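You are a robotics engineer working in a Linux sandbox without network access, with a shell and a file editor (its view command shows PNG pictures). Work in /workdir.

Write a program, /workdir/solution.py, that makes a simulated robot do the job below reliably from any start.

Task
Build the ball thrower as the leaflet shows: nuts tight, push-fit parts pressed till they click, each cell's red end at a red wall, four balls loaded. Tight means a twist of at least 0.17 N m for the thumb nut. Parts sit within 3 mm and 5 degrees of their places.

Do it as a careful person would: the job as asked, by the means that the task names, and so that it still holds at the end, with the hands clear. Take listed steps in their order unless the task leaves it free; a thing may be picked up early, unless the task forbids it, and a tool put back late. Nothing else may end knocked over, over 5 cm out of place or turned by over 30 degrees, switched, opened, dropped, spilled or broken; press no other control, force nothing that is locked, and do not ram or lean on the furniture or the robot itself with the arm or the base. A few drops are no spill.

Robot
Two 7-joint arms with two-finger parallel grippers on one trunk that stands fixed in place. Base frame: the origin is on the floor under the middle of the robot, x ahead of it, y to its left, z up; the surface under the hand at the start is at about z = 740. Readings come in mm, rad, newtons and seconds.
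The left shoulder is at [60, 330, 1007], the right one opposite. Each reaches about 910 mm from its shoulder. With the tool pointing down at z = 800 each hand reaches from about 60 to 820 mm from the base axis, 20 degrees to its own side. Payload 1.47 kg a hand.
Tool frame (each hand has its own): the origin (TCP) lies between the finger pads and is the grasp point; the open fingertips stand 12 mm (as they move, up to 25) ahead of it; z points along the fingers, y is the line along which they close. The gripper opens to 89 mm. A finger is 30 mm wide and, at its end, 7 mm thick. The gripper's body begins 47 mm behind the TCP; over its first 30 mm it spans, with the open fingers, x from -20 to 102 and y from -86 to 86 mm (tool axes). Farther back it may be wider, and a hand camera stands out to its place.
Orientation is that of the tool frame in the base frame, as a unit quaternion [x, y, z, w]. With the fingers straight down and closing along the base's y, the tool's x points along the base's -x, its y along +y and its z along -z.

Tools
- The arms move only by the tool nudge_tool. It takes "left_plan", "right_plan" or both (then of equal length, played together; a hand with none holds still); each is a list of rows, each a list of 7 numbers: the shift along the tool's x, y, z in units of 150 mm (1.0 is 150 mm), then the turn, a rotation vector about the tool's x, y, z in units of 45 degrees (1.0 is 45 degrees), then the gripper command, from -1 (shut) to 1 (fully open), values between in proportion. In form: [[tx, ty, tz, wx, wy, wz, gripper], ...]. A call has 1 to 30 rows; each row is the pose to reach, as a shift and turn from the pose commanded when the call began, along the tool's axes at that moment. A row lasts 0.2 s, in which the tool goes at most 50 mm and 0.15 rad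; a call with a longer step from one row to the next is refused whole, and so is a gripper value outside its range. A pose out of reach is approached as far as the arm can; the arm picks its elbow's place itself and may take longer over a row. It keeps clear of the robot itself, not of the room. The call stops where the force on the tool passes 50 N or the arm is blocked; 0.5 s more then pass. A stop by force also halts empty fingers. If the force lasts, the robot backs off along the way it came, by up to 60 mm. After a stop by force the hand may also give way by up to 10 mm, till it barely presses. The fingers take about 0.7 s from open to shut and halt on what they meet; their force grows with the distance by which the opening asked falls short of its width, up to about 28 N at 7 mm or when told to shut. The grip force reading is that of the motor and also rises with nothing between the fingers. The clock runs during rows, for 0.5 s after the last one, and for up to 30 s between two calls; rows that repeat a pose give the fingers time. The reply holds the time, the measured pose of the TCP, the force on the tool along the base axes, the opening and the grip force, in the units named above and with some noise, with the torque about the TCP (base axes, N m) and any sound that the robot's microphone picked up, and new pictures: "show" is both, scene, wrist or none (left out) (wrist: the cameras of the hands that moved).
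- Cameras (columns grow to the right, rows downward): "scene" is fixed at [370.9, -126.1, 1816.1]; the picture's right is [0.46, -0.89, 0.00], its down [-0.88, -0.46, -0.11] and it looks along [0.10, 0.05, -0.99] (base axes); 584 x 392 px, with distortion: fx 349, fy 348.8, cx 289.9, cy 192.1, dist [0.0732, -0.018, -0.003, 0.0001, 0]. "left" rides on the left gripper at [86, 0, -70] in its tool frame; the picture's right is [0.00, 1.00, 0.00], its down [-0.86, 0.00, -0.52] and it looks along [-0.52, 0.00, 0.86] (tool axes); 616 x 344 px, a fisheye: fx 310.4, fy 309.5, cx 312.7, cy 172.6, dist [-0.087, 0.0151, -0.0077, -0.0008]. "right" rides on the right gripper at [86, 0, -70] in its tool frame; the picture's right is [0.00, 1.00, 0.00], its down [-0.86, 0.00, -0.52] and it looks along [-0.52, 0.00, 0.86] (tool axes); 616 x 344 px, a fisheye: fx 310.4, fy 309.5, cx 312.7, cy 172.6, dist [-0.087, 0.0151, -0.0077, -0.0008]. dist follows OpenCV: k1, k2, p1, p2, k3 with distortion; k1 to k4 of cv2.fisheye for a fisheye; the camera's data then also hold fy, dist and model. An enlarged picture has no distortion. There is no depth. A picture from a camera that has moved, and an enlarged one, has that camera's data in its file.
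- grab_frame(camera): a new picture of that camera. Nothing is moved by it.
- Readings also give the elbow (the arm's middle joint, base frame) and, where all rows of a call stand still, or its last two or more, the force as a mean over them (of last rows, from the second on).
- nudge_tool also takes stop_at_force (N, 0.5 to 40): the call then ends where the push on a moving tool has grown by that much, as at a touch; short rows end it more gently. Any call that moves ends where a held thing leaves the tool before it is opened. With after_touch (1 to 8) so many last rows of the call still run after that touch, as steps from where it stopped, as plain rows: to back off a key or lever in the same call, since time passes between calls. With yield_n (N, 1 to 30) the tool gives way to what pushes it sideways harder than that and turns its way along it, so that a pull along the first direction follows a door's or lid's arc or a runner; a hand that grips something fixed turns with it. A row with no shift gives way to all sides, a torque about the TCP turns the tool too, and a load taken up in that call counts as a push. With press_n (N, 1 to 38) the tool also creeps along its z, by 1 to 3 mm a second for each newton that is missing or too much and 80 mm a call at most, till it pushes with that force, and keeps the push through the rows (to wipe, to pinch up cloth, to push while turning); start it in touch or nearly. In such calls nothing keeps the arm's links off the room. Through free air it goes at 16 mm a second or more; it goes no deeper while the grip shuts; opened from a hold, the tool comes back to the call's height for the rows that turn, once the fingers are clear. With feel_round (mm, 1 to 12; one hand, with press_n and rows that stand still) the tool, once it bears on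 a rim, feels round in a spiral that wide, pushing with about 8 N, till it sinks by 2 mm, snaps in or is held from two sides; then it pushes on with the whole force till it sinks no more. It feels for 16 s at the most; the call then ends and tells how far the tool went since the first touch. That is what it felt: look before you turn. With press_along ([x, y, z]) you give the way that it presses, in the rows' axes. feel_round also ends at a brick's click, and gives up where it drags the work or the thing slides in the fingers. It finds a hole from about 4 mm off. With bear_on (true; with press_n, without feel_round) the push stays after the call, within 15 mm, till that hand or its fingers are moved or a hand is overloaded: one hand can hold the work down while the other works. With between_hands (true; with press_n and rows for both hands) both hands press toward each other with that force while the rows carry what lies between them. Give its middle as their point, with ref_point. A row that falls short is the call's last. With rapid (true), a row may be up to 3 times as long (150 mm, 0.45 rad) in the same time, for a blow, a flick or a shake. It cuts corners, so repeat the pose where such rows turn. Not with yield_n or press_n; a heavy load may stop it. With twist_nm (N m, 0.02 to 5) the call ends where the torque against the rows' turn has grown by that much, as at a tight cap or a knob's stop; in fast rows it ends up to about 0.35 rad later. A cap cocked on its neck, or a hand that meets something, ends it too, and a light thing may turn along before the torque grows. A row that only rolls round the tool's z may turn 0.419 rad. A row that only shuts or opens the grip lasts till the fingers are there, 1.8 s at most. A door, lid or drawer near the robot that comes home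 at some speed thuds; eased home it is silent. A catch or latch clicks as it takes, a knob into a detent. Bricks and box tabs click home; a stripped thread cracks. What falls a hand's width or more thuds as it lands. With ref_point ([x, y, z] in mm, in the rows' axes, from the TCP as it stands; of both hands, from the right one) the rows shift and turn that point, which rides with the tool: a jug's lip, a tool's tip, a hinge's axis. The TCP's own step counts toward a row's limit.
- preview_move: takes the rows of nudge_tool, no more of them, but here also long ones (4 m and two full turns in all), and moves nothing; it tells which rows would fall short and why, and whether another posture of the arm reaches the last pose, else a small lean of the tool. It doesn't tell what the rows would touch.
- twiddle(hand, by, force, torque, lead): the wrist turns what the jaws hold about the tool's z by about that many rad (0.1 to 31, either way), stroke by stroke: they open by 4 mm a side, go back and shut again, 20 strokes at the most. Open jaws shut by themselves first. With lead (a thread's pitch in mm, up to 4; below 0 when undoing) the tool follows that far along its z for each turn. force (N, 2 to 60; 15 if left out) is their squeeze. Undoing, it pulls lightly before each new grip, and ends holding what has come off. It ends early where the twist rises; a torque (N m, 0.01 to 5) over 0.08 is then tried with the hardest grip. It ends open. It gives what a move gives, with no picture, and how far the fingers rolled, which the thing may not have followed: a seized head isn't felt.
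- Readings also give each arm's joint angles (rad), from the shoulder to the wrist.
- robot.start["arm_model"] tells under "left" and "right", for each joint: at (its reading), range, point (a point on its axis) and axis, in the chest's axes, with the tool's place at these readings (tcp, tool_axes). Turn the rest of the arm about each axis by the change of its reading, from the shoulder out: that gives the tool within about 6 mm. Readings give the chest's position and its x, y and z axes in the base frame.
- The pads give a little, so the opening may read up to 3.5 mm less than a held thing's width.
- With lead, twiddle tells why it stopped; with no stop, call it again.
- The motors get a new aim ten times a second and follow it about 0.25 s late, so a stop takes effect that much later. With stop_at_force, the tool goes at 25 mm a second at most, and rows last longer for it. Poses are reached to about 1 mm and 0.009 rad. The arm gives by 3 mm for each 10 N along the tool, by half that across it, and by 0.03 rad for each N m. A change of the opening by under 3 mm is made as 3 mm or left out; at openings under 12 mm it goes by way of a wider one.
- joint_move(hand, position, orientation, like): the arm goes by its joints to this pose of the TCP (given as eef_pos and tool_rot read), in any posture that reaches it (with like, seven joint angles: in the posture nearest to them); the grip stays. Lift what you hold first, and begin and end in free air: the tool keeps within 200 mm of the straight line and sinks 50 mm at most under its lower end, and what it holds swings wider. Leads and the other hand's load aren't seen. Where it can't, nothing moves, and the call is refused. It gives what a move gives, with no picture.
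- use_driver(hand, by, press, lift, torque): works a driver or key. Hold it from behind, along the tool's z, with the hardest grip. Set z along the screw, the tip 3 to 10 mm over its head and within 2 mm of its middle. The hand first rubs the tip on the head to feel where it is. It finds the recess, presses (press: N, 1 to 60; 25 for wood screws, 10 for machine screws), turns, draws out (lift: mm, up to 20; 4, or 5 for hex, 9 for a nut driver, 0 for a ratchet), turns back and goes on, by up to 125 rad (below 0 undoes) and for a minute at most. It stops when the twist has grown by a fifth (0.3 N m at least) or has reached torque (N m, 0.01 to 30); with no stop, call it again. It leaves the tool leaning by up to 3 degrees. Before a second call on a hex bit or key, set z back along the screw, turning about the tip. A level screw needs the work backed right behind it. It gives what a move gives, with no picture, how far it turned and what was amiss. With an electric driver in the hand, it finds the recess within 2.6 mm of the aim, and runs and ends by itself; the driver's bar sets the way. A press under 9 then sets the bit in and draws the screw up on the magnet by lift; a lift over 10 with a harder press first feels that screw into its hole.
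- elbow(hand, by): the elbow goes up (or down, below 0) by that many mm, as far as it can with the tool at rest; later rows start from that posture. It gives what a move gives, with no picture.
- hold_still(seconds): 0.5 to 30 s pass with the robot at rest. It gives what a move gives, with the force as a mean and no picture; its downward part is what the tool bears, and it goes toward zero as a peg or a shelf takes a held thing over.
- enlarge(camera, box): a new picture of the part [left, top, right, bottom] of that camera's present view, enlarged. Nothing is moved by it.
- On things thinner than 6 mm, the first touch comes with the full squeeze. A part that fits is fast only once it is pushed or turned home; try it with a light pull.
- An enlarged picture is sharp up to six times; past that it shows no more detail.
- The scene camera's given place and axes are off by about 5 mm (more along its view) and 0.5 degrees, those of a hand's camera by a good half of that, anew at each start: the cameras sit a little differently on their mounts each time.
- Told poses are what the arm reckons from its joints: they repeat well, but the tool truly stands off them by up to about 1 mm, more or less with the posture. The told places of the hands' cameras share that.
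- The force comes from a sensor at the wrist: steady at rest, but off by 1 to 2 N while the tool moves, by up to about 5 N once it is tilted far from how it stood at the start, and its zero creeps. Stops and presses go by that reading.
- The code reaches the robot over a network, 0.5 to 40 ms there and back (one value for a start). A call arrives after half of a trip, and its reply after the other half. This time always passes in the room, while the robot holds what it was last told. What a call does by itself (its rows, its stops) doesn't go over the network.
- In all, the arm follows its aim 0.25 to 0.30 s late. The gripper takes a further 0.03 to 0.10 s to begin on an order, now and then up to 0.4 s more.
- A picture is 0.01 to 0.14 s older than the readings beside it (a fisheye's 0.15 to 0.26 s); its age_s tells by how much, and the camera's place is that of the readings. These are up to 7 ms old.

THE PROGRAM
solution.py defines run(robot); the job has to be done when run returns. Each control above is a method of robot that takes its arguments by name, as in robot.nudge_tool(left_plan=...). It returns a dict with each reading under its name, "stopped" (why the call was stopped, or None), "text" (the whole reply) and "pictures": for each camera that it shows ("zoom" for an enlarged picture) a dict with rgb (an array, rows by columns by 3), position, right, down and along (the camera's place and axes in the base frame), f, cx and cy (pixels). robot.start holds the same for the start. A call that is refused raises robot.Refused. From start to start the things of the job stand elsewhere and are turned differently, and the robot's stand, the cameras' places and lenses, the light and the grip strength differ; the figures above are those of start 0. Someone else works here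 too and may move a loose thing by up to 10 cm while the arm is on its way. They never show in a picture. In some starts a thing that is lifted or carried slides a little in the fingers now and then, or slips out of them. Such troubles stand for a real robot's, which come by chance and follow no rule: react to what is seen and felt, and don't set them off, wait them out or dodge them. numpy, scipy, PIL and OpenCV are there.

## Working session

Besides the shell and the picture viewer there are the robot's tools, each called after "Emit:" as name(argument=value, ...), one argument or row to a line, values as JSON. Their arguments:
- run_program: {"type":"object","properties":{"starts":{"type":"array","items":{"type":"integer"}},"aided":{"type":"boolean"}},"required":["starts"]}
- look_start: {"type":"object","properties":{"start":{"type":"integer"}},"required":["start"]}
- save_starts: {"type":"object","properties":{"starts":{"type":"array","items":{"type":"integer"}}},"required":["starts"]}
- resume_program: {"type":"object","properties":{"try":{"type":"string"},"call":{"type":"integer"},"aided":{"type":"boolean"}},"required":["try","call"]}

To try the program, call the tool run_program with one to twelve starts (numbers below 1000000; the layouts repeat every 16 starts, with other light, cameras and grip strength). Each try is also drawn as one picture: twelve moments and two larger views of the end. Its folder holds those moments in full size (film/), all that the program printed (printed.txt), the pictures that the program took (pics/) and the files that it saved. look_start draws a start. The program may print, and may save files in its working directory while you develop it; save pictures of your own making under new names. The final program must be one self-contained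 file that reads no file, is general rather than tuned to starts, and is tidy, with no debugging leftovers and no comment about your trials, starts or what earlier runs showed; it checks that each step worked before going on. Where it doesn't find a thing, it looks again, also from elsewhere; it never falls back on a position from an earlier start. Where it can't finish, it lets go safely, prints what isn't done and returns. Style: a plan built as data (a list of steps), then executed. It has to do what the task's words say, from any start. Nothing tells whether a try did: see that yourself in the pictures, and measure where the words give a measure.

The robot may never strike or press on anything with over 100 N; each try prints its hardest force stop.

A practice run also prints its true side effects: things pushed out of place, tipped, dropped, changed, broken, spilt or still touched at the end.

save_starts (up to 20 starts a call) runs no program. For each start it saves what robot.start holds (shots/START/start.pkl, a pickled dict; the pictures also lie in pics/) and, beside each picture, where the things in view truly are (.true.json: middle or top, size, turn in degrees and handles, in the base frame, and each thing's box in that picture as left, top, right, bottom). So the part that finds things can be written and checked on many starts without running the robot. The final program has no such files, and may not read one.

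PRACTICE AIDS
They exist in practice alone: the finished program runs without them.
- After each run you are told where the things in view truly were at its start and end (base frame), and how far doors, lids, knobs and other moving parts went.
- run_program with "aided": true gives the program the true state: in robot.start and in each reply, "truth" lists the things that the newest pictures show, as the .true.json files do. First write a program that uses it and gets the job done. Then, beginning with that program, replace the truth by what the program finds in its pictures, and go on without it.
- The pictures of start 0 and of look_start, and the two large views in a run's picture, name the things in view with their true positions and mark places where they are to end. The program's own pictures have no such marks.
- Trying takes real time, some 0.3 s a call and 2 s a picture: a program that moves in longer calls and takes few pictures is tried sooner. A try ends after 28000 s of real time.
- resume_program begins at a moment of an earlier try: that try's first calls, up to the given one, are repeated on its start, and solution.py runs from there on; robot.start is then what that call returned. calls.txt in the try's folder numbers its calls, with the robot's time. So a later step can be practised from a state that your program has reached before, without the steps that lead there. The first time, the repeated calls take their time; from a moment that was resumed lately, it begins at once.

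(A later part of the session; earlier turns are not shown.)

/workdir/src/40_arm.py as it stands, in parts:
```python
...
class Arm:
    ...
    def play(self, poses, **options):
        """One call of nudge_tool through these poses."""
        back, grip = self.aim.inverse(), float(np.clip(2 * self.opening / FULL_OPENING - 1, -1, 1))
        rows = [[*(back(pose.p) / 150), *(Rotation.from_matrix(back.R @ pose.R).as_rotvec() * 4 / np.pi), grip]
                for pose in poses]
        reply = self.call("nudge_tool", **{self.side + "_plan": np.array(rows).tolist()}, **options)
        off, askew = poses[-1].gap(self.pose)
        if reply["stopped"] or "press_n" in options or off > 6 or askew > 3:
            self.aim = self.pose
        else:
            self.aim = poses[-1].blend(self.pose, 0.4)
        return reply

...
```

```bash
cd /workdir && for f in runs/01[5-9]*/log.txt; do echo == $f; grep -E "cost|heard|after|relaxed|final" $f | sed -E 's/nudge_tool//; s/.press_along.*\}//; s/ M \[[^]]*\]//; s/the (left|right) tool went since the first touch//; s/stopped in row.*//' | cut -c1-170; done | head -230
```

```text
== runs/015_start16/log.txt
=== step 7 after call 217 t=356.6 left sw 29.8 el [ 199.9  378.9 1265. ] q [ 2.44 -0.48 -1.66  1.98 -0.52  1.17 -1.54] right sw 18.2 el [ -65.  -421.1 1261.1] q [ 0.5  -0
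flywheel right cost 3.565845749457676 lean 0.00011459665254114654
== runs/016_start16/log.txt
== runs/017_start16/log.txt
=== step 7 after call 214 t=356.4 left sw 0.6 el [ -63.9  344.9 1277. ] q [ 0.12 -0.61 -0.01  2.47 -0.01  1.28 -2.25] right sw 0.7 el [ -67.1 -333.9 1276. ] q [ 0.03 -0.6
flywheel right cost 3.565845749457676 lean 0.00011459665254114654
  after touch: off [-0.65  0.52 15.65 -0.16 -0.22  0.  ]
  after press: off [-0.65 -0.08 11.55 -0.16 -0.22  0.  ]
  after press: off [-0.75  0.82  0.65 -0.1  -0.37  0.  ]
  after press: off [-0.75  0.82  0.65 -0.2  -0.33  0.  ]
   [379.6]  {'press_n': 21} pos [465.2   4.4 838. ] F [-7.6 -6.5 20.3] w 55.2 g 28.1 | heard: snap
  after press: off [-0.75  0.92 -0.35  0.05 -0.31 -0.04]
  after press: off [-0.85  1.02 -0.45  0.11 -0.46  0.  ]
  after press: off [-0.95  1.02 -5.15  0.01 -0.42  0.  ]
  relaxed: off [-0.45  0.22 -5.25 -0.2  -0.33  0.11]
  final base [-0.65  0.59  0.06 -0.15  0.11  0.13] 0.42 part-seat [ 0.57  0.63 -2.03] [ 0.   -0.36 -0.  ] 0.51
=== step 8 after call 233 t=387.5 left sw 0.6 el [ -63.9  344.9 1277. ] q [ 0.12 -0.61 -0.01  2.47 -0.01  1.28 -2.25] right sw 5.7 el [ 178.  -261.8 1272. ] q [ 0.41  0.3
flywheel right cost 3.3048134903383226 lean 0.00011459665254114654
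  after touch: off [-0.49  0.94 -1.72  0.13 -0.07  0.01]
  after press: off [-0.38  1.24 -2.22 -0.22 -0.3   0.01]
  after press: off [-0.78  1.85 -2.42 -0.26 -0.41  0.01]
  after press: off [-0.97  2.55 -2.62 -0.37 -0.36  0.01]
   [411.5]  {'press_n': 21} pos [465.9 -91.5 838.5] F [-4.8 -3.  20.6] w 55.2 g 28.2 | heard: snap
  after press: off [-0.98  2.15 -3.42 -0.26 -0.41  0.01]
  after press: off [-1.08  2.15 -3.42 -0.37 -0.36  0.01]
  after press: off [-1.47  2.35 -5.82 -0.32 -0.26  0.01]
  relaxed: off [-0.68  1.35 -5.62 -0.53 -0.17  0.  ]
  final base [ 0.5   0.27 -0.42  0.06  0.22  0.15] 0.57 part-seat [ 0.09  0.17 -1.13] [-0.13 -0.36 -0.  ] 0.53
=== step 9 after call 252 t=419.4 left sw 0.5 el [ -63.9  344.9 1277. ] q [ 0.12 -0.61 -0.01  2.47 -0.01  1.28 -2.25] right sw 2.5 el [ 143.1 -295.  1290.9] q [ 0.22  0.1
cell right cost 6.2526796507029205 lean 10.000000000649905
  after touch: off [ 0.93 -0.09  3.69  0.02 -0.12  0.11]
  after press: off [ 0.83  0.01  3.59  0.02 -0.28  0.11]
  after press: off [ 0.73  0.11  3.49  0.1  -0.36  0.1 ]
  after press: off [ 0.64  0.21  3.39  0.11 -0.53  0.18]
  after press: off [ 0.33  0.02  3.09  0.11 -0.69  0.18]
  after press: off [ 0.14  0.22  2.89 -0.04 -0.69  0.36]
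  after press: off [-1.16  0.63 -1.41 -0.22 -0.2   0.13]
  relaxed: off [-1.06  0.53 -1.11 -0.16  0.05 -0.04]
  final base [-0.38  1.   -0.73 -0.14  0.19 -0.2 ] 0.49 part-seat [-0.76  0.13  4.23] [-0.11  2.06  0.  ] 0.33
=== step 10 after call 271 t=451.1 left sw 0.5 el [ -63.9  344.9 1277. ] q [ 0.12 -0.61 -0.01  2.47 -0.01  1.28 -2.25] right sw 11.5 el [ 248.9 -209.8 1203.2] q [ 0.5   0
cell right cost 3.9429528363890025 lean 0.00011459665254114654
  after touch: off [-0.02  0.63  5.42 -0.08  0.31  0.06]
  after press: off [-0.02  0.53  5.22 -0.49  0.39  0.06]
  after press: off [-0.13  0.43  1.72 -0.33  0.39  0.06]
   [472.2]  {'press_n': 16} pos [570.7  35.4 794.8] F [-5.1 -3.7 15.9] w 18.0 g 27.7 | heard: snap
  after press: off [-0.32  0.74 -0.98 -0.57  0.14  0.06]
  after press: off [-0.42  0.84 -1.08 -0.57  0.14  0.06]
  after press: off [-0.52  0.94 -1.28 -0.57  0.31  0.06]
  after press: off [-0.92  1.14 -1.98 -0.49  0.22  0.06]
  relaxed: off [-0.72  1.04 -1.68 -0.32  0.22  0.06]
  final base [-0.26  0.44 -0.6   0.02  0.05  0.02] 0.49 part-seat [-0.66  0.32  0.7 ] [ 0.15  0.25 -0.  ] 0.84
=== step 11 after call 290 t=481.8 left sw 0.6 el [ -63.9  344.9 1277. ] q [ 0.12 -0.61 -0.02  2.47 -0.01  1.28 -2.25] right sw 11.2 el [ 261.  -228.3 1202.1] q [ 0.41  0
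control board right cost 4.619784812175055 lean 0.00011459665254114654
  after touch: off [ 0.09 -0.14  4.64 -0.02 -0.31  0.14]
  after press: off [ 0.5   0.76  3.94  0.06  0.1  -0.02]
  after press: off [ 0.6   0.86  3.84 -0.02  0.34 -0.1 ]
  after press: off [ 0.6   0.96  3.74  0.06  0.42 -0.1 ]
  after press: off [ 0.6   1.06  3.64 -0.02  0.34 -0.1 ]
  after press: off [ 0.51  1.16  3.64 -0.02  0.18 -0.02]
  after press: off [ 0.31  1.26  3.44  0.06 -0.07 -0.02]
  relaxed: off [-0.11 -0.13  4.04  0.06 -0.07 -0.02]
  final base [-0.43  0.08 -0.11  0.03  0.27  0.1 ] 0.86 part-seat [-0.58 -0.01  1.82] [ 0.06 -0.78 -0.09] 0.46
=== step 12 after call 309 t=511.0 left sw 0.6 el [ -63.9  344.9 1277. ] q [ 0.12 -0.61 -0.02  2.47 -0.01  1.28 -2.25] right sw 6.6 el [ 213.9 -292.9 1259. ] q [ 0.14  0.
knob right cost 3.8178256159105746 lean 0.00011459665254114654
  after touch: off [-0.09  0.7  10.63 -0.17 -0.17 -0.  ]
  after press: off [ 0.01  0.7  10.53 -0.33 -0.17 -0.  ]
  after press: off [-0.08  0.9  10.43 -0.17 -0.17 -0.  ]
  after press: off [ 0.02  1.   10.13 -0.41 -0.09 -0.  ]
   [534.2]  {'press_n': 21} pos [ 555.4 -128.9  821.9] F [-7.6 -2.5 20.4] w 18.8 g 28.3 | heard: snap
  after press: off [-1.38  1.22  7.93 -0.33 -0.17 -0.16]
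  after press: off [-1.78  1.22  7.53 -0.33 -0.17 -0.08]
  after press: off [-2.78  0.73  1.03 -0.65  0.15 -0.33]
  relaxed: off [-2.68  0.73  1.13 -0.41  0.4  -0.33]
  final base [ 0.11  0.28 -0.1   0.08  0.28  0.17] 0.86 part-seat [-0.21  0.32  1.12] [ 0.93 -0.08 -0.  ] 0.47
=== step 13 after call 328 t=542.1 left sw 0.6 el [ -63.9  344.9 1277. ] q [ 0.12 -0.61 -0.02  2.47 -0.01  1.28 -2.25] right sw 6.6 el [ 208.  -299.  1264.1] q [ 0.11  0.
servo right cost 4.444863276770038 lean 0.00011459665254114654
  after touch: off [ 0.09 -0.43 16.74  0.24 -0.13 -0.02]
  after press: off [ 0.1  -0.33 16.74  0.32 -0.21 -0.02]
  after press: off [ 0.2  -0.13 16.54  0.24 -0.13 -0.02]
  after press: off [ 0.21  0.47 16.44  0.24 -0.13 -0.02]
   [562.7]  {'press_n': 21} pos [577.7 -38.7 835. ] F [-7.9 -6.7 20.3] w 12.0 g 27.9 | heard: snap
  after press: off [ 0.01  0.77  9.34 -0.17 -0.22  0.15]
  after press: off [-0.09  0.88  9.24 -0.25 -0.13  0.15]
  after press: off [-0.29  0.98  9.24 -0.25 -0.3   0.15]
  relaxed: off [-0.19  0.88  9.34 -0.33 -0.05 -0.02]
  final base [-0.83  1.17  1.61  0.47 -0.34 -0.01] 0.43 part-seat [-0.59 -0.18  7.63] [-0.34  0.98  0.02] 0.57
=== step 14 after call 347 t=570.6 left sw 0.6 el [ -64.1  345.2 1277.2] q [ 0.12 -0.61 -0.02  2.47 -0.01  1.28 -2.25] right sw 10.6 el [ 242.  -267.1 1234.2] q [ 0.24  0
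feeder left cost 4.190307361223542 lean 0.00011459665254114654
  after touch: off [ 0.35  0.12  1.52  0.17  0.04 -0.26]
  after press: off [ 0.55  0.22  1.32  0.01  0.04 -0.09]
  after press: off [ 0.75  0.01  1.02  0.17  0.2  -0.01]
  after press: off [ 1.76  0.9   0.42  0.25  0.29 -0.09]
   [594.8]  {'press_n': 21} pos [523.5 -42.  867.8] F [-6.5  5.2 19.7] w 54.0 g 28.0 | heard: snap
  after press: off [ 0.95  0.11 -1.48  0.49  0.37 -0.09]
  after press: off [ 2.75  0.19 -9.58  0.57  0.45 -0.09]
  after press: off [  4.35   0.07 -27.98   0.81   0.53  -0.09]
  relaxed: off [  3.44  -0.42 -28.08   0.41   0.29  -0.01]
  final base [-0.59 -0.66  0.28 -0.63  0.05  0.11] 0.49 part-seat [ 0.   -0.04  0.31] [ 0.5  -0.26  0.05] 0.61
=== step 15 after call 368 t=603.1 left sw 8.5 el [ 226.  234. 1235.] q [ 0.45  0.53  0.28  1.61 -0.15  1.04 -0.79] right sw 0.9 el [ -67.  -334.9 1276. ] q [ 0.03 -0.62 
tube left cost 5.112405357534535 lean 0.00011459665254114654
== runs/019_start112/log.txt
=== step 0 after call 2 t=4.3 left sw 0.7 el [ -64.3  346.1 1277. ] q [ 0.12 -0.61 -0.02  2.47 -0.01  1.28 -2.25] right sw 1.0 el [ -66.1 -335.  1276.9] q [ 0.03 -0.61 -0
cell right cost 3.9487669624844495 lean 0.00011459665254114654
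  after touch: off [ 1.45  0.12  4.01 -0.36 -0.    0.09]
  after step: off [1.46 0.32 4.01 0.12 0.   0.26]
  after step: off [ 1.45  0.22  4.01 -0.04  0.    0.26]
  after step: off [1.45 0.22 4.01 0.04 0.08 0.26]
  after step: off [ 1.55  0.22  3.61 -0.12  0.24  0.26]
  after step: off [ 1.65  0.21  3.31 -0.2   0.16  0.25]
  after step: off [ 1.65  0.11  2.91 -0.37  0.32  0.25]
  after step: off [ 1.53 -0.58 -0.79 -0.36  0.32  0.09]
   [31.8]  {} pos [527.6  30.6 795.7] F [ 0.   0.4 11.9] w 18.0 g 27.4 | heard: snap
  after step: off [ 1.53 -0.58 -1.29 -0.36  0.32  0.09]
  relaxed: off [ 2.21 -1.4  -0.99 -0.12  0.08  0.01] SNAPPED
  final base [ 1.45  1.36 -1.24  0.25  0.1   0.49] 0.5 part-seat [-0.85 -0.1   1.74] [0.46 2.19 0.  ] 0.83
=== step 1 after call 27 t=36.1 left sw 0.7 el [ -64.3  346.1 1277. ] q [ 0.12 -0.61 -0.02  2.47 -0.01  1.28 -2.25] right sw 8.0 el [ 231.1 -236.1 1232. ] q [ 0.44  0.54 
cell right cost 3.855573890731288 lean 0.00011459665254114654
=== step 2 after call 33 t=46.2 left sw 0.7 el [ -64.3  346.1 1277. ] q [ 0.12 -0.61 -0.02  2.47 -0.01  1.28 -2.25] right sw 0.3 el [ 132.  -328.  1295.9] q [-0.02  0.07 
control board right cost 4.602801354952171 lean 0.00011459665254114654
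  after touch: off [-0.37  1.2   5.64  0.18  0.03  0.17]
  after step: off [-0.18  0.89  5.54 -0.08  0.11 -0.15]
  after step: off [-0.18  0.79  5.34  0.08  0.12 -0.32]
  after step: off [ 0.12  0.88  4.74 -0.    0.2  -0.31]
  after step: off [ 0.32  0.77  4.54 -0.08  0.28 -0.31]
  after step: off [ 0.42  0.87  4.44 -0.09  0.44 -0.39]
  after step: off [ 0.42  0.77  4.44 -0.17  0.52 -0.3 ]
  after step: off [ 0.42  0.77  4.44 -0.17  0.68 -0.38]
  after step: off [ 0.52  0.76  4.34 -0.17  0.68 -0.38]
  after step: off [ 0.91  0.55  4.24 -0.34  0.68 -0.38]
  after step: off [ 1.4   0.43  2.34 -0.57  0.43 -0.13]
  after step: off [ 1.4   0.23  2.14 -0.65  0.35 -0.13]
   [69.8]  {} pos [ 551.7 -125.6  798. ] F [-0.9 -0.4  1.4] w 30.0 g 27.7 | stops so far: 1, the hardest at 50 N / 
  after step: off [ 2.32 -1.71 -0.36 -0.48  0.35  0.03]
  after step: off [ 2.42 -1.71 -0.56 -0.57  0.59  0.03]
  relaxed: off [ 2.32 -1.91 -0.06 -0.8   0.34  0.04] NO SNAP
  final base [ 0.43 -1.97 -0.99  0.34  0.31 -0.32] 0.87 part-seat [ 0.42 -0.2   0.81] [-0.42  0.19  0.19] 0.38
=== step 3 after call 59 t=74.8 left sw 0.7 el [ -64.3  346.1 1277. ] q [ 0.12 -0.61 -0.02  2.47 -0.01  1.28 -2.25] right sw 4.0 el [ 208.2 -280.9 1261.1] q [ 0.27  0.38 
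knob right cost 3.8733300842393126 lean 0.00011459665254114654
  after touch: off [ 0.1   0.81 10.1   0.18 -0.07 -0.  ]
  after step: off [-0.    0.82  9.    0.1   0.01 -0.  ]
  after step: off [-0.24 -0.28  6.7   0.1   0.01 -0.  ]
  after step: off [ 0.06 -0.29  4.8   0.1   0.01 -0.  ]
  after step: off [-0.05 -0.68  2.   -0.06  0.01 -0.  ]
  after step: off [ 0.25 -0.59  1.5  -0.06  0.01 -0.17]
  after step: off [ 0.25 -0.59  1.4  -0.39  0.01 -0.01]
  after step: off [ 0.26 -0.39  1.2  -0.39  0.01 -0.01]
  after step: off [ 0.66 -0.4   0.7  -0.55  0.16 -0.  ]
   [99.5]  {} pos [ 551.9 -136.1  813.6] F [-0.7 -1.7 15. ] w 18.4 g 28.5 | heard: snap / stops so far: 1, the hardest at 50 N
  after step: off [ 0.86 -0.21 -0.4  -0.63  0.24 -0.  ]
  relaxed: off [ 1.78 -2.74  0.5  -0.22  0.01  0.16] SNAPPED
  final base [-0.02 -1.57 -0.73  0.38  0.34 -0.59] 0.86 part-seat [ 0.14 -0.33  1.24] [-0.35 -0.08  0.  ] 0.55
=== step 4 after call 81 t=103.7 left sw 0.7 el [ -64.3  346.1 1277. ] q [ 0.12 -0.61 -0.02  2.47 -0.01  1.28 -2.25] right sw 4.1 el [ 198.  -293.8 1268.1] q [ 0.18  0.32
servo right cost 3.3620572166953466 lean 0.00011459665254114654
  after touch: off [ 0.3   1.72  8.83  0.26  0.41 -0.09]
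  after step: off [ 0.49  1.22  8.53  0.18  0.33 -0.09]
  after step: off [ 0.97  0.41  5.53  0.1   0.25 -0.09]
  after step: off [ 1.07  0.3   3.93  0.1   0.25 -0.09]
  after step: off [ 0.96  0.21  2.53 -0.14  0.33 -0.09]
  after step: off [ 0.96  0.11  2.43 -0.22  0.25 -0.09]
  after step: off [ 0.97  0.31  2.13 -0.22  0.25 -0.25]
  after step: off [ 1.06  0.2   2.13 -0.39  0.41 -0.25]
  after step: off [ 1.06  0.1   2.03 -0.63  0.49 -0.09]
   [123.8]  {} pos [571.6 -46.8 834.6] F [-0.4 -0.6 15.2] w 12.0 g 27.5 | heard: snap / stops so far: 1, the hardest at 50 N
  after step: off [ 1.26 -0.1   1.23 -0.71  0.41 -0.25]
  relaxed: off [ 1.93 -1.51  1.13 -0.39  0.41 -0.09] SNAPPED
  final base [ 0.14 -1.23  1.    0.66 -0.04 -0.32] 0.39 part-seat [-0.25 -0.1  -0.37] [ 0.07  0.59 -0.11] 0.57
=== step 5 after call 103 t=128.1 left sw 0.7 el [ -64.3  346.1 1277. ] q [ 0.12 -0.61 -0.02  2.47 -0.01  1.28 -2.25] right sw 7.5 el [ 230.9 -266.8 1242. ] q [ 0.28  0.4
feeder left cost 4.197697254561733 lean 0.00011459665254114654
  after touch: off [ 0.71  0.57  1.79 -0.02  0.08  0.21]
  after step: off [ 0.71  0.57  1.69 -0.02  0.08  0.21]
  after step: off [ 0.7   0.37  1.59  0.06 -0.    0.21]
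  after step: off [0.4  0.27 1.59 0.14 0.24 0.29]
  after step: off [0.4  0.27 1.59 0.14 0.24 0.29]
  after step: off [0.4  0.27 1.49 0.14 0.24 0.29]
  after step: off [0.4  0.07 1.49 0.3  0.24 0.29]
  after step: off [0.5  0.07 1.49 0.3  0.24 0.29]
  after step: off [ 0.49 -0.23  1.49  0.46  0.41  0.21]
  after step: off [1.   0.06 1.09 0.71 0.49 0.21]
  after step: off [ 0.99 -0.34  0.59  0.87  0.65  0.29]
  after step: off [ 0.99 -0.44  0.09  0.87  0.65  0.29]
  after step: off [ 0.39 -0.23 -2.11  0.87  0.65  0.29]
  after step: off [ 0.27 -1.33 -4.31  1.03  0.65  0.29]
  relaxed: off [-3.04 -2.07 -3.21  0.87  0.33  0.05] NO SNAP
  final base [-2.32 -2.65 -0.37 -0.08  0.22  0.2 ] 0.45 part-seat [-0.2  -0.06  1.85] [0.08 0.06 0.49] 0.68
=== step 6 after call 131 t=161.7 left sw 7.5 el [ 210.1  237.9 1247.1] q [ 0.47  0.46  0.27  1.64 -0.14  1.06 -0.77] right sw 0.8 el [ -65.9 -334.1 1277. ] q [ 0.02 -0.6
tube left cost 5.116097083862085 lean 0.00011459665254114654
  after touch: off [ 0.56  0.59  3.43 -0.38  0.09 -0.  ]
  after step: off [ 0.34 -0.11  3.13 -0.13  0.04 -0.  ]
  after step: off [ 0.05  0.1   2.93 -0.13  0.04 -0.  ]
  after step: off [ 0.33 -0.91  2.83  0.04 -0.15 -0.  ]
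  after step: off [-0.18 -1.3   2.83  0.15 -0.12 -0.  ]
  after step: off [-0.08 -1.4   2.73  0.3  -0.2  -0.  ]
  after step: off [ 0.02 -1.5   2.73  0.3  -0.2  -0.  ]
  after step: off [ 0.12 -1.5   2.73  0.41 -0.17 -0.  ]
  after step: off [ 0.32 -1.41  2.63  0.44 -0.28 -0.  ]
  after step: off [-0.09 -1.7   2.53  0.58 -0.36 -0.  ]
  after step: off [ 0.81 -1.82  2.33  0.83 -0.41 -0.  ]
   [186.0]  {} pos [513.3 -48.2 979.3] F [ 1.9 -1.4 16.8] w 57.6 g 27.4 | heard: snap, snap / stops so far: 1, the hardest at 50 N
  after step: off [ 0.21 -1.61 -0.57  0.83 -0.41 -0.  ]
  relaxed: off [-0.4  -2.49 -0.37  0.71  0.03 -0.11] SNAPPED
  final base [-0.63 -0.48  0.15 -0.18  0.16 -0.01] 0.53 part-seat [-0.07 -0.07  0.81] [-0.04 -0.33  0.  ] 0.81
=== step 7 after call 155 t=191.1 left sw 12.5 el [ 209.1  252.1 1252.1] q [ 0.34  0.44  0.47  1.37 -0.2   1.39 -1.79] right sw 0.8 el [ -66.1 -334.2 1275.8] q [ 0.03 -0.
ball left cost 4.7675100304425335 lean 0.00011459665254114654
=== step 8 after call 167 t=211.5 left sw 0.9 el [ 186.9  227.1 1256. ] q [ 0.67  0.41  0.04  1.29 -0.02  1.44 -1.9 ] right sw 0.8 el [ -65.9 -333.8 1277. ] q [ 0.03 -0.6
ball left cost 4.97861094699995 lean 0.00011459665254114654
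== runs/019_start32/log.txt
=== step 0 after call 2 t=4.3 left sw 0.7 el [ -63.9  345.9 1277. ] q [ 0.12 -0.61 -0.02  2.47 -0.01  1.28 -2.25] right sw 1.1 el [ -66.1 -335.  1277. ] q [ 0.03 -0.61 -0
cell right cost 3.948510149630084 lean 0.00011459665254114654
  after touch: off [ 1.29  0.04 10.39  0.07  0.3  -0.44]
  after press: off [ 1.71  0.63  2.49  0.08  0.13 -0.44]
   [28.2]  {'press_n': 12, 'yield_n': 1.5} pos [527.9  31.3 796.2] F [-1.7 -1.4  9.1] w 18.0 g 28.5 | heard: snap
  after press: off [ 1.99  0.12 -2.01 -0.09  0.13 -0.36]
  relaxed: off [ 2.28 -0.39 -1.91 -0.    0.05 -0.52] SNAPPED
  final base [-0.32  0.49 -0.69 -0.17  0.06 -0.14] 0.54 part-seat [-0.43  0.04  1.41] [ 0.01  2.16 -0.  ] 0.85
=== step 1 after call 21 t=32.3 left sw 0.7 el [ -63.9  345.9 1277. ] q [ 0.12 -0.61 -0.02  2.47 -0.01  1.28 -2.25] right sw 8.1 el [ 231.  -237.  1232.1] q [ 0.43  0.54 
cell right cost 3.8622565665319453 lean 0.00011459665254114654
  after touch: off [ 1.81 -0.29  4.62  0.15  0.01  0.09]
  after press: off [ 2.13  0.3   2.62 -0.18  0.17  0.09]
   [59.3]  {'press_n': 12, 'yield_n': 1.5} pos [567.8  31.7 796.4] F [-2.  -0.1  9.9] w 18.4 g 27.9 | heard: snap
  after press: off [ 2.02  0.   -2.08 -0.43  0.25  0.08]
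  relaxed: off [ 2.41 -0.41 -2.08 -0.26  0.09 -0.08] SNAPPED
  final base [ 0.72 -0.38 -0.04  0.07  0.   -0.19] 0.54 part-seat [-0.39  0.12  0.72] [ 0.05  1.6  -0.  ] 0.84
=== step 2 after call 40 t=63.4 left sw 0.7 el [ -63.9  345.9 1277. ] q [ 0.12 -0.61 -0.02  2.47 -0.01  1.28 -2.25] right sw 10.1 el [ 255.8 -231.  1208.1] q [ 0.41  0.66
control board right cost 4.602258239386298 lean 0.00011459665254114654
  after touch: off [-0.43  0.04  5.57 -0.19 -0.09  0.23]
  after press: off [-0.8   1.05  5.57 -0.52  0.23  0.23]
  after press: off [-0.7   1.05  5.57 -0.36  0.56  0.39]
  after press: off [-0.61  0.95  5.47 -0.52  0.55  0.39]
  after press: off [-0.61  0.95  5.47 -0.53  0.72  0.39]
```

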